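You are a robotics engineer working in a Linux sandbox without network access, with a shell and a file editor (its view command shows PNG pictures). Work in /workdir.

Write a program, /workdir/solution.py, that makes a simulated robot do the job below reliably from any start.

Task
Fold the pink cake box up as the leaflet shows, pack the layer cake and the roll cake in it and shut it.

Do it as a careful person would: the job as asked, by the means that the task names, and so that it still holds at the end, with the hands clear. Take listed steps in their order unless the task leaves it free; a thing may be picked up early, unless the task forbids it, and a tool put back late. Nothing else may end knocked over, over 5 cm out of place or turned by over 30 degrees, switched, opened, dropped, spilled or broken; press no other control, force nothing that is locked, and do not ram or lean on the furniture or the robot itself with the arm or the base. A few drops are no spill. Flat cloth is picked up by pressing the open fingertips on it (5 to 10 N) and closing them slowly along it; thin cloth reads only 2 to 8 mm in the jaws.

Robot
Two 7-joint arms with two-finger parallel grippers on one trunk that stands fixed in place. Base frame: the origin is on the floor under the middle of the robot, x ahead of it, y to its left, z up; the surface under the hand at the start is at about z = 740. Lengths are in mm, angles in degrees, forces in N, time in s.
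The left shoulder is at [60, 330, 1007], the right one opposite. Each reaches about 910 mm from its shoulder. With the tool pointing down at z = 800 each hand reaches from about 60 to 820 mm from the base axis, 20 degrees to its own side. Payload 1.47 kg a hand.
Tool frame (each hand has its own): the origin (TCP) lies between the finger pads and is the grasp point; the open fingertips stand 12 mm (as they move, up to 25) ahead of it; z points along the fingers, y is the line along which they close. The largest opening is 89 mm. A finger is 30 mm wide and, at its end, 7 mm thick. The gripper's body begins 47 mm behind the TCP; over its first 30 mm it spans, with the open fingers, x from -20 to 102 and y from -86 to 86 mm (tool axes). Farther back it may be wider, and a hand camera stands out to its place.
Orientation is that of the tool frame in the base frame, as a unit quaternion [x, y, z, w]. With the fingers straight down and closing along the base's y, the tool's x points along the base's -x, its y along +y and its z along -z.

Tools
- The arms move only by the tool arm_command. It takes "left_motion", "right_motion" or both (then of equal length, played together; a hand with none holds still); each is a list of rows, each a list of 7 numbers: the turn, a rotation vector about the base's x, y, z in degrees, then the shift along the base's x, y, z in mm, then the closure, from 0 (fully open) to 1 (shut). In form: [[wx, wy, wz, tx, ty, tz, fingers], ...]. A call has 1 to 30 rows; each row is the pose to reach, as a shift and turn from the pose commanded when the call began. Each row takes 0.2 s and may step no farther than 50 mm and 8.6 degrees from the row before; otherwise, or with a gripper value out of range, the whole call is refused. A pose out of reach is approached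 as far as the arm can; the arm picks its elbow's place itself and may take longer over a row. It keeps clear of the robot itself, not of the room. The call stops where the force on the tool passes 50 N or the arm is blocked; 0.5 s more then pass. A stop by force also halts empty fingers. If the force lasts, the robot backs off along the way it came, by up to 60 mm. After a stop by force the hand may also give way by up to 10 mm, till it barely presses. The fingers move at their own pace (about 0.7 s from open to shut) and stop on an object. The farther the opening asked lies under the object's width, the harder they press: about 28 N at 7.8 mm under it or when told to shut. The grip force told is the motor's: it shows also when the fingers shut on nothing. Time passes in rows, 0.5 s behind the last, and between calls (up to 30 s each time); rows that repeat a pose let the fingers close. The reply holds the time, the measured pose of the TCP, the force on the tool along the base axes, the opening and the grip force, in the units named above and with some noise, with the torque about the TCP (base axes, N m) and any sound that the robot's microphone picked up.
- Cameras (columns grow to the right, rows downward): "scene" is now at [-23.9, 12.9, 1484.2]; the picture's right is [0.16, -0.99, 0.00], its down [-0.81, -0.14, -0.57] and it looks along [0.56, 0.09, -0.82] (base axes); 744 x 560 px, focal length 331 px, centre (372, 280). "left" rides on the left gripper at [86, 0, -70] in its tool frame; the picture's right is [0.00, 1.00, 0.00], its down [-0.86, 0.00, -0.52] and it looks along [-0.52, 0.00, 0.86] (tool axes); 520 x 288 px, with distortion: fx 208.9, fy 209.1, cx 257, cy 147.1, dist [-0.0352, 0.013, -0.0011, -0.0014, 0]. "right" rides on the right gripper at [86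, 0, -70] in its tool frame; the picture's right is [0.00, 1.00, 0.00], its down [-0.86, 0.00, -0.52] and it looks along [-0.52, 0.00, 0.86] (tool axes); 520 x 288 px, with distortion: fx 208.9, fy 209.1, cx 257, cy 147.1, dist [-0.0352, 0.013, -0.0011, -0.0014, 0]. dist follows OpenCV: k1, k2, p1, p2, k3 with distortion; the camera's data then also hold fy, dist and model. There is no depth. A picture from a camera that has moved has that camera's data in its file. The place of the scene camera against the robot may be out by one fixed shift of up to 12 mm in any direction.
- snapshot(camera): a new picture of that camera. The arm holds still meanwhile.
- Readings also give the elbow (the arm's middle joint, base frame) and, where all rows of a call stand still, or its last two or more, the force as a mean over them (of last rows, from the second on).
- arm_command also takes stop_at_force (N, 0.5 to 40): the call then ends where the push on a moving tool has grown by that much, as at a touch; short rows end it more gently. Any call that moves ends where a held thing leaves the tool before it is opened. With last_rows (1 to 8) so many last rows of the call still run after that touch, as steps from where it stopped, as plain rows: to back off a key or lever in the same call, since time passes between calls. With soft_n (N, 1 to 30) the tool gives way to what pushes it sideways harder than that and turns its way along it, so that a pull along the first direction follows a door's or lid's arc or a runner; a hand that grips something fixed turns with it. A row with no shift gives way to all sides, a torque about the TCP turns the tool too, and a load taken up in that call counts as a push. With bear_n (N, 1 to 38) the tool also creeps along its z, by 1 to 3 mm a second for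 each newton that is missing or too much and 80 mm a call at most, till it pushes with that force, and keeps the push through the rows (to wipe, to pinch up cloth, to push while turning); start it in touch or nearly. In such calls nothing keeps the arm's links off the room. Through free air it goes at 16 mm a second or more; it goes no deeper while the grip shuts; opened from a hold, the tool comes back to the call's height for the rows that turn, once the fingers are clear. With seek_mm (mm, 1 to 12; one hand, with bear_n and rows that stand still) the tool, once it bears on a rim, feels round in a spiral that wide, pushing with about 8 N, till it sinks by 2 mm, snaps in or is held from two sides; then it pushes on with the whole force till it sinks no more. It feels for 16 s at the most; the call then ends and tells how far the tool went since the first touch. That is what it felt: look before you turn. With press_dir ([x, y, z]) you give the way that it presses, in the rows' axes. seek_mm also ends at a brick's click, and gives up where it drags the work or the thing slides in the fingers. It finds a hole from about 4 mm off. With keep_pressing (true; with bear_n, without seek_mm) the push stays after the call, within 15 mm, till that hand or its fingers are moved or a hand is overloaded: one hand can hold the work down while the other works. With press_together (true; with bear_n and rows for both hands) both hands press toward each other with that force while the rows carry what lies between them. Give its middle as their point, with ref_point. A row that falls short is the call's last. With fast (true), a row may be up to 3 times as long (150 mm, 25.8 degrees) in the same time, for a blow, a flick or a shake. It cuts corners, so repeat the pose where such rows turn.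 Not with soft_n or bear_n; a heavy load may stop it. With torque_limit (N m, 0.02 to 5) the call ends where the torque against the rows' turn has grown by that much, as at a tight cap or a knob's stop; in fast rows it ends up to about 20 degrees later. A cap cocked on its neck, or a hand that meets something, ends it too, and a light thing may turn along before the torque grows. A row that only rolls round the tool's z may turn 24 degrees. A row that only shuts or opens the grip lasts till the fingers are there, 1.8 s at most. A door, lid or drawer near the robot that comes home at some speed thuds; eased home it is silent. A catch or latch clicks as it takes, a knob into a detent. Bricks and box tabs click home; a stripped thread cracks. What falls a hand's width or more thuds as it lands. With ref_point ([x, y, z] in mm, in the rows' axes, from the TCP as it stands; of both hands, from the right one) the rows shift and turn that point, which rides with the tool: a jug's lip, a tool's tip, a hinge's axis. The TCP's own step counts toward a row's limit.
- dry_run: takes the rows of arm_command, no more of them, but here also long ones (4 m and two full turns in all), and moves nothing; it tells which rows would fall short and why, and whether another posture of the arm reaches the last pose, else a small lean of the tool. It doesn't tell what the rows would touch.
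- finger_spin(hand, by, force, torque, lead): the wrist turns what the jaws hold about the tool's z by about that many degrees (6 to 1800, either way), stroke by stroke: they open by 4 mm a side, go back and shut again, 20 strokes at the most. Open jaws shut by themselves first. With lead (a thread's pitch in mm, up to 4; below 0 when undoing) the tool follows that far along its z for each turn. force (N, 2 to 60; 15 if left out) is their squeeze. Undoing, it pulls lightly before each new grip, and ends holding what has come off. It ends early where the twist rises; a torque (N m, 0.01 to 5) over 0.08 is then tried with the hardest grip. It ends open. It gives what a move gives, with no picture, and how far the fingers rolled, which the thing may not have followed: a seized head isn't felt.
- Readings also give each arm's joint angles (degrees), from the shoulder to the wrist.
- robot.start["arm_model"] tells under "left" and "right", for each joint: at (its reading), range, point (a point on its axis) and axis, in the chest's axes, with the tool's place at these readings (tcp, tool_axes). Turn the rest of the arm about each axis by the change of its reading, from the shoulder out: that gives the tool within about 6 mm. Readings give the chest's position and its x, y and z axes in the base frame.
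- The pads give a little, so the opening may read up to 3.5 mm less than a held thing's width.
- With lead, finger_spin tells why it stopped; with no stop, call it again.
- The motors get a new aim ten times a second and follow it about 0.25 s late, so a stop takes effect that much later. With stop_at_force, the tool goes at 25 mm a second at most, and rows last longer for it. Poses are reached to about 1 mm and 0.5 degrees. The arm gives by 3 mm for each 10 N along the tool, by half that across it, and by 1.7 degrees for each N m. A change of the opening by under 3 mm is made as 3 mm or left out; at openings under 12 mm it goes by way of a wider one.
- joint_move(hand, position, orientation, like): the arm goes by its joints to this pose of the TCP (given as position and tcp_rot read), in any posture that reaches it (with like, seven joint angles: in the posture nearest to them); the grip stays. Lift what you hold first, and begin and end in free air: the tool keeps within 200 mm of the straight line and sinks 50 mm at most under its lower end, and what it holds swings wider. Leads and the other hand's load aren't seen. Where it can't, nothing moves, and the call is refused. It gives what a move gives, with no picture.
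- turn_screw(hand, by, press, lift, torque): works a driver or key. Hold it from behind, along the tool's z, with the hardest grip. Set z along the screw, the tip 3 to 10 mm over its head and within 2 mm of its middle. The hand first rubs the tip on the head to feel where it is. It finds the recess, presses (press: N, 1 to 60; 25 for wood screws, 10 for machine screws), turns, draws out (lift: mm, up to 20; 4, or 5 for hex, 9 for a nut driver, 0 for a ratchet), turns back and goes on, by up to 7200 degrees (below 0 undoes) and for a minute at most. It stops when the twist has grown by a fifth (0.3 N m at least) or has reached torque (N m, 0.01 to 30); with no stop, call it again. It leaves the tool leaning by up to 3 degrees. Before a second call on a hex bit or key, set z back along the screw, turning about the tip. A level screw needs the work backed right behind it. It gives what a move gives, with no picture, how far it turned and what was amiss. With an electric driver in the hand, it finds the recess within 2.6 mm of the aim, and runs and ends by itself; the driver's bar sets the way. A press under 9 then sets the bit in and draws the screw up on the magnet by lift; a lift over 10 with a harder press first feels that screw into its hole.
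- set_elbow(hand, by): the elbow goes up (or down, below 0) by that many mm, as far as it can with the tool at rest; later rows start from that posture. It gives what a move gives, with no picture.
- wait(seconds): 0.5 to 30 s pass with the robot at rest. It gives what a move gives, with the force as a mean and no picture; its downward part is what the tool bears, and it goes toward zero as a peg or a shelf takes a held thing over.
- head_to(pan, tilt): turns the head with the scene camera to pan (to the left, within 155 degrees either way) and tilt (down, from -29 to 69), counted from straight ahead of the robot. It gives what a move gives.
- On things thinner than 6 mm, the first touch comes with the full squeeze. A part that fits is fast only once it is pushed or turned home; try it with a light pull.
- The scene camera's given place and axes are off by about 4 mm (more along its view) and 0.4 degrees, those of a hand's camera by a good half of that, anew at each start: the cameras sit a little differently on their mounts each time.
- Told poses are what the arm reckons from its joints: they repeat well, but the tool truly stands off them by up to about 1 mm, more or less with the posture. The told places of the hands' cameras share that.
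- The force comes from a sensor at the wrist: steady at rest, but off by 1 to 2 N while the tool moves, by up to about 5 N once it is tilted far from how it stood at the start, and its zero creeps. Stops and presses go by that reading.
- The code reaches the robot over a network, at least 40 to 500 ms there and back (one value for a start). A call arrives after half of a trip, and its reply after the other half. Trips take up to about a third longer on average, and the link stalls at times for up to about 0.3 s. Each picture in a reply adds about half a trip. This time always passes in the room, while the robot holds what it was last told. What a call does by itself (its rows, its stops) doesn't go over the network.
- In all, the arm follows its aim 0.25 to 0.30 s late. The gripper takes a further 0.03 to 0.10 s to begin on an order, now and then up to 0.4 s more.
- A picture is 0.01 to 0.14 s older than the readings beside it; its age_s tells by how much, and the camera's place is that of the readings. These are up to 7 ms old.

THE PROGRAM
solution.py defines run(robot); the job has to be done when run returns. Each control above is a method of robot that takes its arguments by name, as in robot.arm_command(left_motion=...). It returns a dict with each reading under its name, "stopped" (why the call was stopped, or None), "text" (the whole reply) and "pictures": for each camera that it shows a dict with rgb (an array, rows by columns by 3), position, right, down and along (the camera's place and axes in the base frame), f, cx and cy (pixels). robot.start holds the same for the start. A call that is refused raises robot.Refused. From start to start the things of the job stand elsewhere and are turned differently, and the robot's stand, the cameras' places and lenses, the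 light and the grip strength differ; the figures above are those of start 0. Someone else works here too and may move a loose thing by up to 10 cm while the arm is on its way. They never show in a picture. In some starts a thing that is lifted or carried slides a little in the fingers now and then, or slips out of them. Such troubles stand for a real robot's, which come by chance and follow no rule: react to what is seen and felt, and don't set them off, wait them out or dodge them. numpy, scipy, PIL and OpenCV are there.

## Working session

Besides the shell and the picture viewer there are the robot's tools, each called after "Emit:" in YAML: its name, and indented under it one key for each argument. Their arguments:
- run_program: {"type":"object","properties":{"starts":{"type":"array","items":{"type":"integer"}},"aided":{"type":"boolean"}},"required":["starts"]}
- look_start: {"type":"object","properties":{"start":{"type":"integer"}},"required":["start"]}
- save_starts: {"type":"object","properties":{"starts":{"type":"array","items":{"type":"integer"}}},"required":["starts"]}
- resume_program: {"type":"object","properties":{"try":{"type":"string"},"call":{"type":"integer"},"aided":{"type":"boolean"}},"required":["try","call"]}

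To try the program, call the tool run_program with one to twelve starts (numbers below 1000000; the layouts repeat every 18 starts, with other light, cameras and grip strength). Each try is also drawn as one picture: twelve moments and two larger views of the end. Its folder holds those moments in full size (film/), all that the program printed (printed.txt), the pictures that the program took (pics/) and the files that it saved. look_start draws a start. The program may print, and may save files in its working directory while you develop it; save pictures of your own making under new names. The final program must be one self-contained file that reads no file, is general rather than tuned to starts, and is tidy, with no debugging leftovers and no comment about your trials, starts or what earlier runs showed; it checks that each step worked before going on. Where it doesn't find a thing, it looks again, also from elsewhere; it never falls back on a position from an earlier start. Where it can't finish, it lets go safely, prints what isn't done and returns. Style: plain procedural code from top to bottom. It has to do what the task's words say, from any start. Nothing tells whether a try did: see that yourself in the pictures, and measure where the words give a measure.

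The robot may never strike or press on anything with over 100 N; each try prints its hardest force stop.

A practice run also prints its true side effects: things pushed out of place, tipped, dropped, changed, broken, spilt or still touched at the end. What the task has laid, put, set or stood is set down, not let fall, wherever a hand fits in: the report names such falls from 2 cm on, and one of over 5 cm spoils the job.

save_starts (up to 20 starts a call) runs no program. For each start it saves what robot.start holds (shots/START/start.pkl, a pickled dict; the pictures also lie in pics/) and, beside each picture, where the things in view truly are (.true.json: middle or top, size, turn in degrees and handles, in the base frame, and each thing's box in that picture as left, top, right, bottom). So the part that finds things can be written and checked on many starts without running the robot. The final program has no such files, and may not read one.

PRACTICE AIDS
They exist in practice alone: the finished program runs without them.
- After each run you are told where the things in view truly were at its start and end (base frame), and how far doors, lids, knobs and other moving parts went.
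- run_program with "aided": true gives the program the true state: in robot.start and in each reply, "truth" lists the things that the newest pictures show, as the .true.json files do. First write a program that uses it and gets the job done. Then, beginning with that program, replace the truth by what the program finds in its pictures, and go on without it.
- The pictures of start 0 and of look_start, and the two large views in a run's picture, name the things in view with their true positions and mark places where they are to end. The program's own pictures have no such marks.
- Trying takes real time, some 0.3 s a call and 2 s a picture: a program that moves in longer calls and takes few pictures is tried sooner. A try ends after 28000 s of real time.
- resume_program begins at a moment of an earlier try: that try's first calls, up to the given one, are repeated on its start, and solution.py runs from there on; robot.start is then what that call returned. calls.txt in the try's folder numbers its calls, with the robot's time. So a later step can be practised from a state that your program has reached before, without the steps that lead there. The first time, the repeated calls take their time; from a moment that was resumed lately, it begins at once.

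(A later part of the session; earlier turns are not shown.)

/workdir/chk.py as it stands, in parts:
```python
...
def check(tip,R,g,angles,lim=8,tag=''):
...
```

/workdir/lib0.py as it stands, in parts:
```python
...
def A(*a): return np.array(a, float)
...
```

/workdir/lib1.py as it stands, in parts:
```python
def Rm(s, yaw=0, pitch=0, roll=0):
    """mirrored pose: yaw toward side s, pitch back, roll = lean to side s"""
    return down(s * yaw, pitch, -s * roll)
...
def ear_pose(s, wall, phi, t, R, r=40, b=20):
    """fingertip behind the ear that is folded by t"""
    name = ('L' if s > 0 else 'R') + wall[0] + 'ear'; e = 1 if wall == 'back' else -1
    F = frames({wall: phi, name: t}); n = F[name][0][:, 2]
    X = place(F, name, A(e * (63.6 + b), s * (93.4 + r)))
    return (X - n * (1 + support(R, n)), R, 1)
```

Emit:
run_program:
  starts: [1]
  aided: true

```text
start 1: the program crashed; ended at 204 s after 92 calls; force stops 0; side effects: cake box on the floor; picture: runs/025_start1/film.png
truly, at the start (base frame, mm): pink cake box middle [550.0, -13.0, 741.0], turned -92.0 degrees; layer cake middle [731.0, 365.0, 769.0], turned -19.0 degrees; pink cake box inside top [554.0, -13.0, 742.0], turned -92.0 degrees; roll cake middle [679.0, -310.0, 769.0], turned -159.0 degrees
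truly, at the end (base frame, mm): layer cake middle [731.0, 365.0, 769.0], turned -19.0 degrees; roll cake middle [679.0, -310.0, 769.0], turned -159.0 degrees; red work board middle [679.0, -310.0, 746.0], turned -159.0 degrees
truly, parts that move: pink cake box left front ear turns from 90 (shut) to 0 (open) degrees: -0 at the start, -14.2 to 0.2 on the way, 0 at the end; pink cake box left inner wall turns from 90 (shut) to 0 (open) degrees: 0 at the start, 0 to 1.1 on the way, 0.7 at the end; pink cake box left wall top turns from 90 (shut) to 0 (open) degrees: 0 at the start, 0 to 1.1 on the way, 0.6 at the end; pink cake box left outer wall turns from 90 (shut) to 0 (open) degrees: 0 at the start, -26.9 to 0.2 on the way, -22.2 at the end; pink cake box front wall turns from 90 (shut) to 0 (open) degrees: 0 at the start, 0 to 144.8 on the way, 79.1 at the end; pink cake box left back ear turns from 90 (shut) to 0 (open) degrees: 0 at the start, -1.1 to 61.8 on the way, 27.6 at the end; pink cake box back wall turns from 90 (shut) to 0 (open) degrees: -0 at the start, -1.6 to 103 on the way, 84.3 at the end; pink cake box lid turns from 90 (shut) to 0 (open) degrees: 0 at the start, -0.5 to 11.6 on the way, 1.5 at the end
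 [0.  0.2 0.3] w 1.9
carried right [-63.2 -35.3  30.9] F [0.1 0.2 0.2] w 1.9
seesaw right [-69.9 -34.8  10.8] F [0.1 0.3 0.5] w 1.9
     [400.0, 20.0, 741.0] -90.0 16 {'F_wall': 89, 'B_wall': -2}
under left [271.   70.9  18. ] F [-0.1  0.   0.2] w 0.0
     [399.0, 19.0, 741.0] -91.0 9 {'B_wall': -1, 'F_wall': 86}
hold right [30.9 -9.5  2.3] F [-3.1 -4.2 12.6] w 0.0
     [399.0, 20.0, 741.0] -92.0 0 {'B_wall': 7, 'F_wall': 86, 'lid': 5}
lid left [ 57.   73.5 205.9] F [ 1.1  4.1 -1.5] w 0.0
     [402.0, 20.0, 742.0] -93.0 1 {'B_wall': 90, 'F_wall': 86, 'lid': 8, 'RO_wall': 1}
     [402.0, 20.0, 741.0] -94.0 0 {'B_wall': 34, 'F_wall': 86, 'T_flap': 1}
pinch right [-63.2 -35.   31. ] F [ 0.  -0.1  0. ] w 1.9
carried right [-63.  -35.2  31.6] F [-0.3  0.   0.1] w 1.9
wing right [   0.7 -187.8    5.2] F [-3.4 -0.2  9.7] w 89.3
back left [-104.6   71.4  122.2] F [0.1 1.1 1.1] w 0.0
     [471.0, 0.0, 741.0] -90.0 0 {'RB_ear': -1, 'B_wall': 81, 'F_wall': 86, 'LB_ear': -1, 'T_flap': 1, 'lid': 1}
     [464.0, -41.0, 765.0] -88.0 10 {'RW_top': 8, 'LB_ear': 44, 'RO_wall': 2, 'LO_wall': -23, 'RB_ear': -2, 'LL_wing': 5}
     [386.0, -54.0, 741.0] -61.0 0 {'RB_ear': -1, 'LB_ear': 28, 'RF_ear': -1, 'B_wall': 99, 'LL_wing': 1, 'lid': 2, 'RL_wing': -10, 'LO_wall': -22}
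     [386.0, -54.0, 741.0] -61.0 0 {'RB_ear': -1, 'LL_wing': 1, 'lid': 2, 'RF_ear': -1, 'T_flap': 1, 'RL_wing': -10, 'B_wall': 90, 'LB_ear': 28, 'F_wall': 79}
   stopped: stopped in row 3 (right hand): the held thing left the tool; the commanded pose is now the measured one
wing left [ 36.7 177.7  92.3] F [ 0.2 -0.1  0.5] w 88.8
     None None None {}
     None None None {}
     None None None {}
     None None None {}
Traceback (most recent call last):
  File "solution.py", line 322, in run
    rise('left', 110); mv('left', (-20, 230, 130), down(0), 1); mv('right', (-60, -200, 140), down(0), 0.45); setbox()
                                                                                                              ~~~~~~^^
  File "solution.py", line 117, in setbox
    S['c'], S['B'], S['a'] = boxframe()
                             ~~~~~~~~^^
  File "solution.py", line 112, in boxframe
    b = truth()['pink cake box']; a = b['yaw'] + 90
        ~~~~~~~^^^^^^^^^^^^^^^^^
KeyError: 'pink cake box'
```

```bash
cd /workdir && cat lib0.py
```

```text
import numpy as np, cv2, json, pickle
from scipy.spatial.transform import Rotation as Rot, Slerp
np.set_printoptions(precision=1, suppress=True, linewidth=200)
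S = {}
HANDS = ('left', 'right')
def A(*a): return np.array(a, float)
def unit(v):
    v = np.array(v, float); return v / np.linalg.norm(v)
def rot(axis, deg): return Rot.from_rotvec(unit(axis) * np.radians(deg)).as_matrix()
def frame(z, x):
    z = unit(z); x = np.array(x, float); x = unit(x - z * (x @ z))
    return np.column_stack([x, np.cross(z, x), z])
DOWN = frame([0, 0, -1], [-1, 0, 0])
def meas(h):
    r = S['r']; return np.array(r[h + '_position'], float), Rot.from_quat(r[h + '_tcp_rot']).as_matrix()
def init(robot):
    S['robot'] = robot; S['r'] = robot.start
    for h in HANDS:
        p, R = meas(h)
        w = S['r'][h + '_gripper_width']
        S[h] = [p, R, float(np.clip(1 - w / 89, 0, 1)) if 3 < w < 86 else float(w <= 3)]
def lerp(a, b, t):
    d = Rot.from_matrix(b[1] @ a[1].T).as_rotvec()
    return [a[0] + (b[0] - a[0]) * t, Rot.from_rotvec(d * t).as_matrix() @ a[1], b[2]]
def need(a, b, mm, deg):
    return max(np.linalg.norm(b[0] - a[0]) / mm, np.degrees(Rot.from_matrix(b[1] @ a[1].T).magnitude()) / deg)
def play(paths, mm=40, deg=8, hold=0, **kw):
    """paths: {hand: [(p,R,g), ...]} equal length"""
    cur = {h: list(S[h]) for h in paths}; seq = {h: [] for h in paths}
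    for k in range(max(len(v) for v in paths.values())):
        nxt = {}
        for h, v in paths.items():
            w = v[min(k, len(v) - 1)]
            nxt[h] = [cur[h][i] if w[i] is None else (np.array(w[i], float) if i < 2 else w[i]) for i in range(3)]
        n = max(1, int(np.ceil(max(need(cur[h], nxt[h], mm, deg) for h in paths) - 1e-6)))
        for h in paths:
            seq[h] += [lerp(cur[h], nxt[h], (i + 1) / n) for i in range(n)]
        cur = nxt
    for h in paths: seq[h] += [seq[h][-1]] * hold
    N = len(next(iter(seq.values())))
    for i in range(0, N, 30):
        args = {}
        for h in paths:
            p0, R0, _ = S[h]
            args[h + '_motion'] = [[*np.degrees(Rot.from_matrix(R @ R0.T).as_rotvec()).tolist(), *(p - p0).tolist(), float(g)] for p, R, g in seq[h][i:i + 30]]
        r = S['r'] = S['robot'].arm_command(**args, **kw)
        for h in paths:
            S[h] = list(seq[h][i:i + 30][-1])
            p, R = meas(h)
            if r['stopped'] or 'bear_n' in kw or 'soft_n' in kw or np.linalg.norm(p - S[h][0]) > 12:
                S[h][0], S[h][1] = p, R
        if r['stopped']:
            ('as much as was asked' in r['stopped']) or print('   stopped:', r['stopped']); break
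    return r
def go(h, p=None, R=None, g=None, **kw): return play({h: [(p, R, g)]}, **kw)
def snap(c):
    r = S['robot'].snapshot(camera=c); S['snap'] = r
    return r['pictures'][c]
def show(tag, *hs):
    r = S['r']
    for h in hs or HANDS:
        print(tag, h, np.array(r[h + '_position']), 'F', np.array(r[h + '_force']), 'w', r[h + '_gripper_width'], 'q', np.array(r[h + '_joint angles']).round().astype(int))
def truth(r=None):
    r = r or S.get('snap', S['r'])
    t = r.get('truth'); 
    if isinstance(t, dict): t = t.get('things', t)
    return {x['name'].replace('pink cake box ', ''): x for x in t}
def angles(tag=''):
    T = truth(); b = T.get('pink cake box', {})
    print(tag, 'box', b.get('centre'), b.get('yaw'), b.get('tilt'), {k: round(v['now']) for k, v in T.items() if 'now' in v})
JP = A([0,0,0],[0,0,0],[0,0,293],[52.5,0,293],[-25,0,635.5],[-25,0,635.5],[-101,0,732.5])
LO = A(-175,-116,-175,-3,-175,-95,-175); HI = A(175,118,175,181,175,178,175)
SIDE = {'left': 1, 'right': -1}
def fk(h, q):
    s = SIDE[h]; R = np.eye(3); t = A(60, 330 * s, 1007); P = []; Ax = []
    for i in range(7):
        a = A(0, 1, 0) if i % 2 else A(0, 0, -s)
        P.append(R @ JP[i] + t); Ax.append(R @ a)
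        c, n = np.cos(np.radians(q[i])), np.sin(np.radians(q[i]))
        Ri = A([c,0,n],[0,1,0],[-n,0,c]) if i % 2 else A([c,s*n,0],[-s*n,c,0],[0,0,1])
        t = R @ (JP[i] - Ri @ JP[i]) + t; R = R @ Ri
    return R @ A(-101, 0, 882.3) + t, R @ np.diag([-1., -1, 1]), np.array(P), np.array(Ax)
def ik(h, p, R, q0, pull=0.2, n=80):
    q = np.array(q0, float)
    for it in range(n):
        tp, T, P, Ax = fk(h, q)
        e = np.r_[(p - tp) / 300, Rot.from_matrix(R @ T.T).as_rotvec()]
        J = np.vstack([np.cross(Ax, tp - P).T / 300, Ax.T])
        Ji = J.T @ np.linalg.inv(J @ J.T + 1e-3 * np.eye(6))
        g = -np.radians(q) * A(0, 0, 1, 0, 0.3, 0, 0.1) * (pull if it < n - 10 else 0)
        d = Ji @ e + g - Ji @ (J @ g)
        q = np.clip(q + np.degrees(d * min(1, 0.4 / (np.abs(d).max() + 1e-9))), LO + 3, HI - 3)
    return q, np.linalg.norm(e) * 300
def posture(h, p, R):
    s = SIDE[h]; best = None
    q1 = -s * np.degrees(np.arctan2(p[1] - R[1, 2] * -0 - 330 * s, p[0] - 60))
    for q7 in (0, 110, -110):
        q, e = ik(h, np.array(p, float), R, [q1, 10, 0, 110, 0, 60, q7])
        c = e * 100 + np.abs(q * A(0, 0, 1, 0, 0.5, 0, 0.3)).sum()
        if best is None or c < best[0]: best = (c, q, e)
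    return best[1:]
def jmove(h, p, R):
    q, e = posture(h, p, R)
    if e > 2: print('  ik error', e)
    r = S['r'] = S['robot'].joint_move(hand=h, position=[float(x) for x in p], orientation=Rot.from_matrix(R).as_quat().tolist(), like=q.tolist())
    S[h][0], S[h][1] = meas(h)
    return r
def down(yaw, pitch=0, roll=0):
    """tool pointing down, its x toward yaw; pitch about own y, roll about own x"""
    return rot([0,0,1], yaw) @ frame([0,0,-1],[1,0,0]) @ rot([0,1,0], pitch) @ rot([1,0,0], roll)
def boxframe():
    b = truth()['pink cake box']; a = b['yaw'] + 90
    return A(b['centre'][0], b['centre'][1], 740), rot([0,0,1], a), a
def tipoff(g): return 12.2 + np.sqrt(55 ** 2 - (89 * (1 - g) / 2 - 9) ** 2) - 42.04
def setbox(cam='scene'):
    if cam: snap(cam)
    S['c'], S['B'], S['a'] = boxframe()
def P(tip, R, g=1):
    """way point from the fingertips' middle and tool axes in the box frame"""
    R = S['B'] @ R
    return (S['c'] + S['B'] @ np.array(tip, float) - R[:, 2] * tipoff(g), R, g)
def tipof(h, cmd=False):
    p, R = S[h][:2] if cmd else meas(h)
    return S['B'].T @ (p + R[:, 2] * tipoff(S[h][2]) - S['c'])
def force(h): return S['B'].T @ np.array(S['r'][h + '_force'])
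def mv(h, tip, R, g=1, **kw): return play({h: [P(tip, R, g)]}, **kw)
def st(tag, h): print(tag, h, tipof(h), 'F', force(h), 'w', S['r'][h + '_gripper_width'])
SH = lambda k: ''.join(w[0] for w in k.split()[:-1]).upper() + '_' + k.split()[-1] if ' ' in k else k
def ang(cam='scene', tag=''):
    snap(cam); T = truth(); b = T.get('pink cake box', {})
    print('   ', tag, b.get('centre'), b.get('yaw'), b.get('tilt'), {SH(k): round(v['now']) for k, v in T.items() if abs(v.get('now', 0)) > 0.6})
def sounds(r):
    for l in r['text'].split('\n'):
        if any(w in l for w in ('click', 'sound', 'thud', 'heard')): print('    SOUND', l)
def hold(h, u, v, R, g=1, n=25):
    mv(h, (u, v, 20), R, g, hold=1)
    mv(h, (u, v, -5), R, g, stop_at_force=3)
    play({h: [(None, None, None)]}, hold=6, bear_n=n, keep_pressing=True, press_dir=[0, 0, -1])
HAND = {1: 'left', -1: 'right'}
EDGES = {(434, 80): 301, (550, -13): 399, (411, 98): 276, (489, 102): 350, (562, -28): 407, (459, 7): 293, (547, 90): 353, (517, -22): 333, (504, -22): 279, (377, 116): 244, (459, -34): 287, (448, -61): 250, (494, 118): 284, (447, -61): 287, (516, -43): 347, (395, -30): 259, (539, 96): 353, (503, 43): 353}
def things(tag=''):
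    snap('scene'); T = truth()
    print(tag, {k: (v['centre'], v['yaw']) for k, v in T.items() if 'board' in k or k in ('layer cake', 'roll cake')})
```

```bash
cd /workdir && cat model.py lib1.py e11.py chk.py
```

```text
def mirror(p): return np.array(p, float) * [1, -1]
def both(p): return np.vstack([p, mirror(p)[::-1]])
PANELS = {
    'base': (None, None, None, both(A([-63.6, 95.8], [63.6, 95.8]))),
    'front': ('base', (-63.6, 0), (0, 1), both(A([-63.6, 93.4], [-121.5, 93.4], [-121.5, 10], [-114, 7], [-111.5, 0]))),
    'back': ('base', (63.6, 0), (0, -1), both(A([63.6, 93.4], [121.5, 93.4]))),
    'lid': ('back', (121.5, 0), (0, -1), both(A([121.5, 87.5], [245.7, 87.5]))),
    'tuck': ('lid', (245.7, 0), (0, -1), both(A([245.7, 84], [280, 84], [293, 77], [299, 62]))),
}
for s_, n_ in ((1, 'L'), (-1, 'R')):
    ear_ = A([65, 93.4], [66, 150], [70, 153.5], [104, 153.5], [118, 128], [120.5, 93.4])
    for name_, parent_, v_, poly_ in (
            ('fear', 'front', 93.4, ear_ * [-1, 1]), ('bear', 'back', 93.4, ear_),
            ('wing', 'lid', 87.5, A([123, 87.5], [129, 105], [143, 119], [160, 130], [176, 137.5], [224, 137.5], [242, 87.5])),
            ('outer', 'base', 95.8, A([-64.5, 95.8], [-64.5, 153.8], [64.5, 153.8], [64.5, 95.8])),
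            ('top', n_ + 'outer', 153.8, A([-61, 153.8], [-61, 158.6], [61, 158.6], [61, 153.8])),
            ('inner', n_ + 'top', 158.6, A([-61, 158.6], [-58.5, 215.5], [58.5, 215.5], [61, 158.6]))):
        PANELS[n_ + name_] = (parent_, (0, s_ * v_), (s_, 0), poly_ * [1, s_])
def frames(angles):
    F = {}
    for k, (parent, pt, ax, poly) in PANELS.items():
        if parent is None: F[k] = (np.eye(3), A(0, 0, 1)); continue
        R0, t0 = F[parent]; R = rot([*ax, 0], angles.get(k, 0) + 1e-9); p = A(*pt, 0)
        F[k] = (R0 @ R, t0 + R0 @ (p - R @ p))
    return F
def place(F, k, uv, w=0):
    uv = np.atleast_2d(uv); X = np.c_[uv, np.full(len(uv), w)] @ F[k][0].T + F[k][1]
    return X[0] if len(X) == 1 else X
def Rm(s, yaw=0, pitch=0, roll=0):
    """mirrored pose: yaw toward side s, pitch back, roll = lean to side s"""
    return down(s * yaw, pitch, -s * roll)
def lean(yaw, du=0, dv=0):
    """tool x toward yaw, body leaning du degrees toward +u and dv toward +v"""
    z = -unit([np.tan(np.radians(du)), np.tan(np.radians(dv)), 1])
    k = np.cross([0, 0, -1], z); n = np.linalg.norm(k)
    return (rot(k, np.degrees(np.arcsin(n))) if n > 1e-6 else np.eye(3)) @ down(yaw)
def path(h, pts, **kw): return play({h: [P(*p) for p in pts]}, **kw)
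def rise(h, dz, g=None): return go(h, meas(h)[0] + A(0, 0, dz), None, g)
def press(h, u, v, R, g=1, depth=8, top=20):
    mv(h, (u, v, top), R, g)
    mv(h, (u, v, -6), R, g, stop_at_force=3)
    go(h, S[h][0] - A(0, 0, depth), mm=5)
def stroke(h, move, turn, at):
    mv(h, (*at, 12), down(0), 0)
    mv(h, (*at, -5), down(0), 0, stop_at_force=3)
    p, R, _ = S[h]; p = p - A(0, 0, 1.5)
    play({h: [(p, R, 0), (p + A(*move, 0), rot([0, 0, 1], turn) @ R, 0)]}, mm=12, deg=4)
    rise(h, 25)
def drag(h, goal, n=8):
    for k in range(n):
        setbox(h); c, a = S['c'], S['a']
        d = goal - c[:2]; print('drag', c, a, d)
        if abs(d[0]) < 6 and abs(d[1]) < 30 and abs(a) < 8: return
        grip = A(70, 0, 0)
        move = (c + np.r_[d, 0] + grip - c - S['B'] @ grip)[:2]
        f = min(2.1, 130 / max(np.linalg.norm(move), 1), 40 / max(abs(a), 1))
        stroke(h, move * f, -a * f, grip[:2])
def front_wall(s):
    a, b = HAND[-s], HAND[s]
    press(a, 45, s * 40, lean(0, 10, -s * 10), depth=9); st('hold', a)
    R = Rm(s, 0, 30); v = s * 55
    def at(t, r, d=0):
        th = np.radians(t)
        return (A(-63.6 - r * np.cos(th), v, r * np.sin(th)) + d * R[:, 2] - 15.5 * R[:, 0], R, 1)
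    p = P(A(-155, v, 70), R); jmove(b, p[0], p[1])
    path(b, [(A(-155, v, 40), R, 1), at(0, 70, 12)], hold=1); st('below', b)
    path(b, [at(0, 60, 12)], stop_at_force=5); st('in', b)
    pts = [at(t, 59, np.interp(t, [0, 20], [12, 15])) for t in range(5, 61, 5)] + [at(t, 44) for t in np.linspace(66, 148, 14)]
    path(b, pts); st('folded', b); wait(20); ang(b)
    path(b, [at(110, 46), at(75, 50), (A(-100, v, 80), R, 1)]); ang(b)
    rise(a, 100)
def wait(t): S['r'] = S['robot'].wait(seconds=t)
def wall_pose(s, du=0, h=30, g=1, u=-63.6): return (A(u, s * 35, h), lean(-s * 90, du), g)
def pinch_front(s):
    h = HAND[s]
    path(h, [wall_pose(s, 0, 110, 0.45, -70), wall_pose(s, 0, 30, 0.45, -70)])
    path(h, [wall_pose(s, 0, 30, 0.7, -66), wall_pose(s, 0, 31, 1)], hold=3); st('pinch', h)
def carry(s, x, y, a=0):
    S['c'] = A(x, y, 740); S['a'] = a; S['B'] = rot([0, 0, 1], a)
    path(HAND[s], [wall_pose(s, 0, 31.5)], mm=25, deg=5, hold=1); st('carried', HAND[s])
def let_go(s):
    path(HAND[s], [wall_pose(s, 0, 30.5), wall_pose(s, 0, 31, 0.5, -66)], hold=2)
    path(HAND[s], [wall_pose(s, 0, 110, 0.5, -68)])
def rod(s, t, r=208, v=71):
    th = np.radians(t); n = A(-np.sin(th), np.cos(th))
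    q = A(63.6, 0) + r * A(np.cos(th), np.sin(th)) - n * (20 * abs(np.cos(th)) + 10 * np.sin(th))
    return (A(q[0], s * v, q[1] - np.interp(t, [60, 100], [11, 0])), Rm(s, -np.interp(t, [30, 70], [100, 90]), 50), 1)
def lid_up(s):
    """front wall pinched by the other hand, base middle over the table's edge"""
    a, b = HAND[-s], HAND[s]
    tip, R, g = rod(s, 15); tip[2] = 17
    out = tip + A(10, s * 45, 0)
    p = P(out + A(0, 0, 110), R); jmove(b, p[0], p[1]); path(b, [(out + A(0, 20 * s, 40), R, 1), (out, R, 1)])
    def tilted(t, g=1, back=0):
        T = rot([0, -1, 0], t); tip, R, _ = wall_pose(-s, 0, 31)
        return (T @ tip - T @ R[:, 2] * back, T @ R, g)
    path(a, [tilted(t) for t in (4, 8, 12, 15, 17)], hold=1); st('seesaw', a); ang('scene')
    path(b, [(tip, R, 1), rod(s, 14)], mm=15); st('under', b)
    path(a, [tilted(16, 0.6)], hold=2); path(a, [tilted(16, 0.6, 60)])
    Ra = lean(s * 90, -20, 0)
    path(a, [((10, -s * 10, 85), Ra, 1), ((30, -s * 10, 25), Ra, 1)]); ang('scene')
    mv(a, (30, -s * 10, -3), Ra, 1, mm=6); st('hold', a); ang('scene')
    path(b, [rod(s, t) for t in range(20, 97, 5)]); st('lid', b); ang('scene')
    path(b, [rod(s, t) for t in (85, 70, 55, 40, 28)] + [rod(s, 28, v=125)]); ang('scene')
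    path(b, [rod(s, 50, v=200)]); rise(a, 110)
def hold_wing(s, u=0):
    h = HAND[s]; R = lean(s * 90, 0, s * 14)
    mv(h, (u, s * 205, 90), R, 0)
    press(h, u, s * 188, R, 0, depth=4.5, top=14); st('wing', h)
def back_wall(s):
    b = HAND[s]
    path(b, [rod(s, 50, v=200), rod(s, 20, v=130), rod(s, 20)])
    path(b, [rod(s, t) for t in range(25, 151, 5)]); wait(25); st('back', b)
    path(b, [rod(s, t) for t in (135, 120, 105, 90, 75, 62)] + [rod(s, 62, v=190)]); ang('scene')
def ears(s):
    b = HAND[s]
    R = lambda t: Rm(s, -90, np.interp(t, [30, 120], [45, 10]))
    tip = A(114, s * 133, 17)
    path(b, [(tip + A(0, s * 90, 90), R(0), 1), (tip, R(0), 1)])
    path(b, [ear_pose(s, 'back', np.interp(t, [0, 30, 90, 160], [72, 84, 80, 70]), t, R(t)) for t in range(0, 151, 10)]); ang(b)
    path(b, [(A(15, s * 60, 40), R(170), 1), (A(0, s * 60, 90), R(170), 1)])
    R = Rm(s, -90, 0)
    tip = A(-108, s * 133, 20)
    path(b, [(tip + A(0, 0, 70), R, 1), (tip, R, 1)])
    path(b, [ear_pose(s, 'front', np.interp(t, [0, 30, 90, 160], [78, 88, 84, 74]), t, R) for t in range(0, 151, 10)]); ang(b)
    path(b, [(A(-15, s * 60, 40), R, 1), (A(-10, s * 60, 110), R, 1)]); ang(b)
def nudge(s):
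    path(HAND[s], [((-10, s * 200, 150), Rm(s, -90, 30), 1), rod(s, 55, v=200), rod(s, 55)] + [rod(s, t) for t in (65, 75, 85, 95, 102, 90, 70)] + [rod(s, 70, v=200)]); ang('scene')
def side_pose(s, m, tilt, w, back=15):
    return (A(-18, s * m[0], m[1]), lean(0, -back, s * tilt), 1 - w / 89)
def raise_pose(s, al):
    lam = np.interp(al, [25, 80], [45, 0]); w = np.interp(al, [30, 80], [0, 36])
    c, n = np.cos(np.radians(lam)), np.sin(np.radians(lam))
    E = A(95.8, 1) + 119.7 * A(np.cos(np.radians(al)), np.sin(np.radians(al)))
    return side_pose(s, E - 22 * A(n, c) + (14 + w / 2) * A(c, -n), lam, w, np.interp(al, [25, 80], [0, 15]))
def side_wall(s):
    a, b = HAND[-s], HAND[s]
    def grip(h, g, u=-63.6, roll=0):
        return (A(u, -s * 55, h), rot([s, 0, 0], roll + 1e-9) @ lean(-s * 90, 0, -s * 8), g)
    path(a, [grip(110, 0.45, -70), grip(30, 0.45, -70)])
    path(a, [grip(30, 0.7, -66), grip(31, 1)], hold=3); st('pinch', a)
    path(b, [side_pose(s, (260, 110), 45, 0, 0), side_pose(s, (240, 10), 45, 0, 0)])
    path(a, [grip(60, 1, roll=8)], mm=10, deg=3, hold=1); ang('scene')
    path(b, [side_pose(s, (203, 10), 45, 0, 0), raise_pose(s, 20)], mm=15)
    path(a, [grip(30.5, 1)], mm=10, deg=3); ang('scene')
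    path(b, [raise_pose(s, al) for al in range(25, 91, 5)]); st('raised', b); ang('scene')
    arc = lambda ga: side_pose(s, A(95, 60) + 36 * A(-np.sin(np.radians(ga)), np.cos(np.radians(ga))) + A(24, 3), 0, 36)
    path(b, [arc(ga) for ga in range(0, 91, 10)]); st('over', b); ang(b)
    path(b, [side_pose(s, (81, 50), 0, 36), side_pose(s, (80, 28), 0, 36)], mm=8); st('down', b); ang(b)
    path(b, [side_pose(s, (84, 22), 0, 28), side_pose(s, (88, 18), 0, 20), side_pose(s, (91, 16), 0, 14)], hold=1); st('near', b); ang(b)
    sounds(path(b, [side_pose(s, (93.5, 16), 0, 0)], hold=5)); st('shut', b); ang(b)
    sounds(path(b, [side_pose(s, (92, 16), 0, 30)], hold=3)); ang(b)
    path(b, [side_pose(s, (92, 90), 0, 30), side_pose(s, (190, 130), 0, 30)])
    path(a, [grip(31, 0.5, -66)], hold=2); path(a, [grip(110, 0.5, -68)]); ang('scene')
def support(R, d, half=(15.5, 10)):
    return abs(R[:, 0] @ d) * half[0] + abs(R[:, 1] @ d) * half[1]
def ear_pose(s, wall, phi, t, R, r=40, b=20):
    """fingertip behind the ear that is folded by t"""
    name = ('L' if s > 0 else 'R') + wall[0] + 'ear'; e = 1 if wall == 'back' else -1
    F = frames({wall: phi, name: t}); n = F[name][0][:, 2]
    X = place(F, name, A(e * (63.6 + b), s * (93.4 + r)))
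    return (X - n * (1 + support(R, n)), R, 1)
def run(robot):
    init(robot); setbox()
    edge = min(EDGES.items(), key=lambda kv: np.hypot(kv[0][0] - S['c'][0], kv[0][1] - S['c'][1]))[1]
    s = 1
    jmove('left', A(330, 330, 950), down(-30))
    jmove('right', *P((70, 0, 150), down(0), 0)[:2])
    drag('right', A(edge + 95, 20))
    front_wall(s)
    setbox(); mv('left', (50, 250, 150), down(0))
    pinch_front(-s); carry(-s, edge + 2, 20)
    lid_up(s)
    setbox(); pinch_front(-s); carry(-s, max(380, edge + 72), 0); let_go(-s); setbox()
    mv('right', (-40, -190, 130), down(0), 0)
    hold_wing(-1); back_wall(1); ears(1)
    rise('right', 110); mv('left', (-20, 190, 130), down(0), 0); setbox()
    hold_wing(1); mv('right', (20, -260, 130), down(0), 1); ears(-1); nudge(-1)
    rise('left', 110); mv('left', (-20, 230, 130), down(0), 1); mv('right', (-60, -200, 140), down(0), 0.45); setbox()
    side_wall(1)
exec(open('/workdir/lib0.py').read()); exec(open('/workdir/model.py').read()); exec(open('/workdir/lib1.py').read())
def boxpts(x0,x1,y0,y1,d0,d1,st=4):
    g=[np.linspace(a,b,max(2,int(abs(b-a)/st)+1)) for a,b in((x0,x1),(y0,y1),(d0,d1))]
    return np.stack(np.meshgrid(*g),-1).reshape(-1,3)
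def grip(g):
    o=44.5*(1-g); up=24.3-tipoff(g); G={}
    f=[boxpts(-15.5,15.5,o,o+7,0,12,2),boxpts(-15.5,15.5,o,o+13.5,12,38,3)]
    f=np.vstack(f); G['finger']=np.vstack([f,f*[1,-1,1]])
    k=[boxpts(-18,18,max(0,o*(62-d)/24),np.interp(d,[38,48,62],[13.5,20,50])*(1-o/44.5)+o/44.5*np.interp(d,[38,50],[62,86]),d,d) for d in np.arange(38,72-up,3)]
    k=np.vstack(k); G['knuckle']=np.vstack([k,k*[1,-1,1]])
    G['body']=np.vstack([boxpts(-25,30,-51,51,72-up,100-up,5),boxpts(-37,37,-51,51,100-up,150,6),boxpts(-45,45,-45,45,150,300,9),boxpts(-20,20,-51-o*.8,51+o*.8,60-up,85-up,5)])
    G['cam']=np.vstack([boxpts(74,106,-14,14,90-up,125-up),boxpts(36,60,-6,6,130-up,150-up),boxpts(60,80,-6,6,115-up,135-up)]); G['block']=boxpts(-60,-28,-16,16,105-up,148-up)
    return {k:v*[1,1,-1] for k,v in G.items()}
def dist(X,F,k):
    L=(X-F[k][1])@F[k][0]; poly=PANELS[k][3]
    e=np.full(len(L),1e9); ins=np.zeros(len(L),bool)
    for i in range(len(poly)):
        a,b=poly[i-1],poly[i]; d=b-a
        if not d.any(): continue
        t=np.clip((L[:,:2]-a)@d/(d@d),0,1); e=np.minimum(e,np.linalg.norm(L[:,:2]-a-t[:,None]*d,axis=1))
        if d[1]: ins^=((a[1]>L[:,1])!=(b[1]>L[:,1]))&(L[:,0]<a[0]+(L[:,1]-a[1])*d[0]/d[1])
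    return np.hypot(np.where(ins,0,e),L[:,2]).min()-1
def check(tip,R,g,angles,lim=8,tag=''):
    F=frames(angles); out=[]
    for n,Pt in grip(g).items():
        X=Pt@R.T+tip
        if X[:,2].min()<lim: out.append('%s-table %.0f'%(n,X[:,2].min()))
        for k in PANELS:
            d=dist(X,F,k)
            if d<lim: out.append('%s-%s %.0f'%(n,k,d))
    print(tag,np.round(tip),'; '.join(out))
def reach(h,c,tip,R,g=1):
    S['c'],S['B']=A(*c,740),np.eye(3); p,R,_=P(tip,R,g); q,e=posture(h,p,R); return round(e,1),q.round()
```

```bash
cd /workdir && cat runs/025_start1/calls.txt | cut -c1-160 | tail -50; cat runs/025_start1/printed.txt; ls runs/025_start1 runs/025_start1/pics; cat mos.py; nproc
```

```text
43 91.0 s arm_command
44 91.1 s snapshot
45 92.8 s arm_command
46 94.5 s arm_command
47 96.1 s arm_command
48 97.6 s arm_command
49 98.6 s arm_command
50 98.8 s snapshot
51 101.9 s arm_command
52 104.9 s arm_command
53 106.0 s arm_command
54 107.3 s arm_command
55 108.2 s arm_command
56 110.5 s arm_command
57 116.3 s arm_command
58 141.9 s wait
59 146.4 s arm_command
60 146.5 s snapshot
61 148.6 s arm_command
62 152.5 s arm_command
63 152.6 s snapshot
64 153.9 s arm_command
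65 155.9 s arm_command
66 159.7 s arm_command
67 159.8 s snapshot
68 161.2 s arm_command
69 161.3 s snapshot
70 162.5 s arm_command
71 165.8 s arm_command
72 165.9 s snapshot
73 169.8 s arm_command
74 170.7 s arm_command
75 171.6 s arm_command
76 172.4 s arm_command
77 176.7 s arm_command
78 180.7 s arm_command
79 184.6 s arm_command
80 184.7 s snapshot
81 186.0 s arm_command
82 187.9 s arm_command
83 191.8 s arm_command
84 191.9 s snapshot
85 193.2 s arm_command
86 193.3 s snapshot
87 196.4 s arm_command
88 196.6 s snapshot
89 197.9 s arm_command
90 200.4 s arm_command
91 203.9 s arm_command
92 204.0 s snapshot
drag [550. -13. 740.] -2.0 [-56.  33.]
drag [499.  14. 740.] 0.0 [-5.  6.]
hold right [45.6 40.1  4.2] F [-3.9 -2.3 12.9] w 0.0
below left [-140.5   55.7  -17.7] F [-0.1  0.2  0.6] w 0.0
in left [-130.4   55.6  -17.5] F [-0.3  0.1  0.1] w 0.0
folded left [-40.3  55.   18.2] F [-4.8  0.7  5.8] w 0.0
     [503.0, 15.0, 741.0] -91.0 0 {'F_wall': 145, 'LF_ear': -14, 'RF_ear': -14}
     [503.0, 15.0, 741.0] -91.0 0 {'F_wall': 86}
pinch right [-63.6 -35.2  30.6] F [0.  0.2 0.3] w 1.9
carried right [-63.2 -35.3  30.9] F [0.1 0.2 0.2] w 1.9
seesaw right [-69.9 -34.8  10.8] F [0.1 0.3 0.5] w 1.9
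     [400.0, 20.0, 741.0] -90.0 16 {'F_wall': 89, 'B_wall': -2}
under left [271.   70.9  18. ] F [-0.1  0.   0.2] w 0.0
     [399.0, 19.0, 741.0] -91.0 9 {'B_wall': -1, 'F_wall': 86}
hold right [30.9 -9.5  2.3] F [-3.1 -4.2 12.6] w 0.0
     [399.0, 20.0, 741.0] -92.0 0 {'B_wall': 7, 'F_wall': 86, 'lid': 5}
lid left [ 57.   73.5 205.9] F [ 1.1  4.1 -1.5] w 0.0
     [402.0, 20.0, 742.0] -93.0 1 {'B_wall': 90, 'F_wall': 86, 'lid': 8, 'RO_wall': 1}
     [402.0, 20.0, 741.0] -94.0 0 {'B_wall': 34, 'F_wall': 86, 'T_flap': 1}
pinch right [-63.2 -35.   31. ] F [ 0.  -0.1  0. ] w 1.9
carried right [-63.  -35.2  31.6] F [-0.3  0.   0.1] w 1.9
wing right [   0.7 -187.8    5.2] F [-3.4 -0.2  9.7] w 89.3
back left [-104.6   71.4  122.2] F [0.1 1.1 1.1] w 0.0
     [471.0, 0.0, 741.0] -90.0 0 {'RB_ear': -1, 'B_wall': 81, 'F_wall': 86, 'LB_ear': -1, 'T_flap': 1, 'lid': 1}
     [464.0, -41.0, 765.0] -88.0 10 {'RW_top': 8, 'LB_ear': 44, 'RO_wall': 2, 'LO_wall': -23, 'RB_ear': -2, 'LL_wing': 5}
     [386.0, -54.0, 741.0] -61.0 0 {'RB_ear': -1, 'LB_ear': 28, 'RF_ear': -1, 'B_wall': 99, 'LL_wing': 1, 'lid': 2, 'RL_wing': -10, 'LO_wall': -22}
     [386.0, -54.0, 741.0] -61.0 0 {'RB_ear': -1, 'LL_wing': 1, 'lid': 2, 'RF_ear': -1, 'T_flap': 1, 'RL_wing': -10, 'B_wall': 90, 'LB_ear': 28, 'F_wall': 79}
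   stopped: stopped in row 3 (right hand): the held thing left the tool; the commanded pose is now the measured one
wing left [ 36.7 177.7  92.3] F [ 0.2 -0.1  0.5] w 88.8
     None None None {}
     None None None {}
     None None None {}
     None None None {}
Traceback (most recent call last):
  File "solution.py", line 322, in run
    rise('left', 110); mv('left', (-20, 230, 130), down(0), 1); mv('right', (-60, -200, 140), down(0), 0.45); setbox()
                                                                                                              ~~~~~~^^
  File "solution.py", line 117, in setbox
    S['c'], S['B'], S['a'] = boxframe()
                             ~~~~~~~~^^
  File "solution.py", line 112, in boxframe
    b = truth()['pink cake box']; a = b['yaw'] + 90
        ~~~~~~~^^^^^^^^^^^^^^^^^
KeyError: 'pink cake box'
runs/025_start1:
calls.txt
film
film.png
pics
printed.txt
solution.py

runs/025_start1/pics:
000_left.json
000_left.png
000_right.json
000_right.png
000_scene.json
000_scene.png
001_scene.json
001_scene.png
005_right.json
005_right.png
011_right.json
011_right.png
024_left.json
024_left.png
026_left.json
026_left.png
028_scene.json
028_scene.png
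038_scene.json
038_scene.png
044_scene.json
044_scene.png
046_scene.json
046_scene.png
048_scene.json
048_scene.png
050_scene.json
050_scene.png
053_scene.json
053_scene.png
060_scene.json
060_scene.png
073_scene.json
073_scene.png
076_left.json
076_left.png
081_left.json
081_left.png
083_left.json
083_left.png
087_scene.json
087_scene.png
096_right.json
096_right.png
101_right.json
101_right.png
103_right.json
103_right.png
106_scene.json
106_scene.png
110_scene.json
110_scene.png
import sys,cv2,numpy as np,glob
# mos.py run idx... [crop]
run=sys.argv[1]; ims=[]
for k in sys.argv[2:]:
    for f in sorted(glob.glob(f'runs/{run}/pics/{int(k):03d}_*.png')):
        im=cv2.imread(f)
        if 'scene' in f: im=cv2.resize(im[130:400,220:580],(640,480),interpolation=cv2.INTER_CUBIC)
        else: im=np.vstack([cv2.resize(im,(640,354)),np.zeros((126,640,3),np.uint8)])
        cv2.putText(im,k,(5,25),0,0.8,(0,255,255),2); ims.append(im)
n=3 if len(ims)>4 else 2
while len(ims)%n: ims.append(np.zeros_like(ims[0]))
cv2.imwrite('tmp/m.png',np.vstack([np.hstack(ims[i:i+n]) for i in range(0,len(ims),n)]))
2
```

View /workdir/start0/pics/000_scene.png

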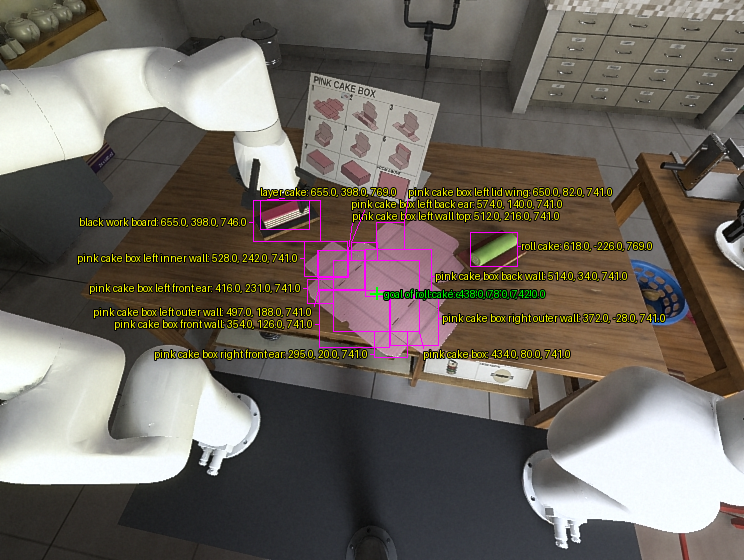

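```bash
cd /workdir && cat > tmp/c1.py <<'E'
exec(open('/workdir/chk.py').read())
s=1
R = lambda t: Rm(s, -90, np.interp(t, [30, 120], [45, 10]))
W=dict(back=81,front=86)
tip=A(114,133,17)
for f in np.linspace(0,1,5): check(tip+A(0,90,90)*(1-f),R(0),1,W,tag='app')
for t in range(0,151,10):
    p=ear_pose(s,'back',np.interp(t, [0, 30, 90, 160], [72, 84, 80, 70]), t, R(t))
    check(p[0],p[1],1,dict(W,Lbear=t),tag=str(t))
E
python3 tmp/c1.py; python3 mos.py 025_start1 73 76 81 83; cat runs/025_start1/calls.txt | sed -n 55,70p
```

```text
app [114. 223. 107.] 
app [114. 200.  84.] 
app [114. 178.  62.] 
app [114. 156.  40.] 
app [114. 133.  17.] finger-table 6
0 [ 83. 133.  16.] finger-table 5; finger-Lbear -1; knuckle-Lbear 5; cam-Lwing -1
10 [ 76. 135.  18.] finger-table 8; finger-Lbear -1; finger-Louter 7; cam-Lwing -1
20 [ 68. 136.  20.] finger-Lbear -1; finger-Louter 8; cam-Lwing 4
30 [ 60. 136.  22.] finger-Lbear -1
40 [ 53. 135.  22.] finger-Lbear 0
50 [ 47. 133.  23.] finger-Lbear 1
60 [ 41. 129.  24.] finger-Lbear 1
70 [ 35. 123.  26.] finger-Lbear 1; body-Lwing -0
80 [ 31. 117.  27.] finger-Lbear 1; knuckle-Lwing 0; body-Lwing -1
90 [ 28. 109.  28.] finger-Lbear 0; knuckle-Lwing -1; body-Lwing -1
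100 [ 26. 103.  29.] finger-Lbear 0; knuckle-Lwing 0; body-Lwing -1
110 [25. 97. 30.] finger-Lbear 0; knuckle-lid 6; knuckle-Lwing 1; body-lid 3; body-Lwing -0
120 [26. 90. 31.] finger-Lbear -0; knuckle-lid 2; knuckle-Lwing 1; body-lid 0; body-Lwing -1
130 [28. 82. 32.] finger-Lbear -1; knuckle-lid -1; knuckle-Lwing -1; body-lid -1; body-Lwing -1
140 [32. 74. 32.] finger-Lbear -1; knuckle-lid -1; knuckle-Lwing -1; body-lid -1; body-Lwing -1
150 [38. 67. 31.] finger-Lbear -1; knuckle-lid -1; knuckle-Lwing -1; body-lid -1; body-tuck 2; body-Lwing -1
55 108.2 s arm_command
56 110.5 s arm_command
57 116.3 s arm_command
58 141.9 s wait
59 146.4 s arm_command
60 146.5 s snapshot
61 148.6 s arm_command
62 152.5 s arm_command
63 152.6 s snapshot
64 153.9 s arm_command
65 155.9 s arm_command
66 159.7 s arm_command
67 159.8 s snapshot
68 161.2 s arm_command
69 161.3 s snapshot
70 162.5 s arm_command
```

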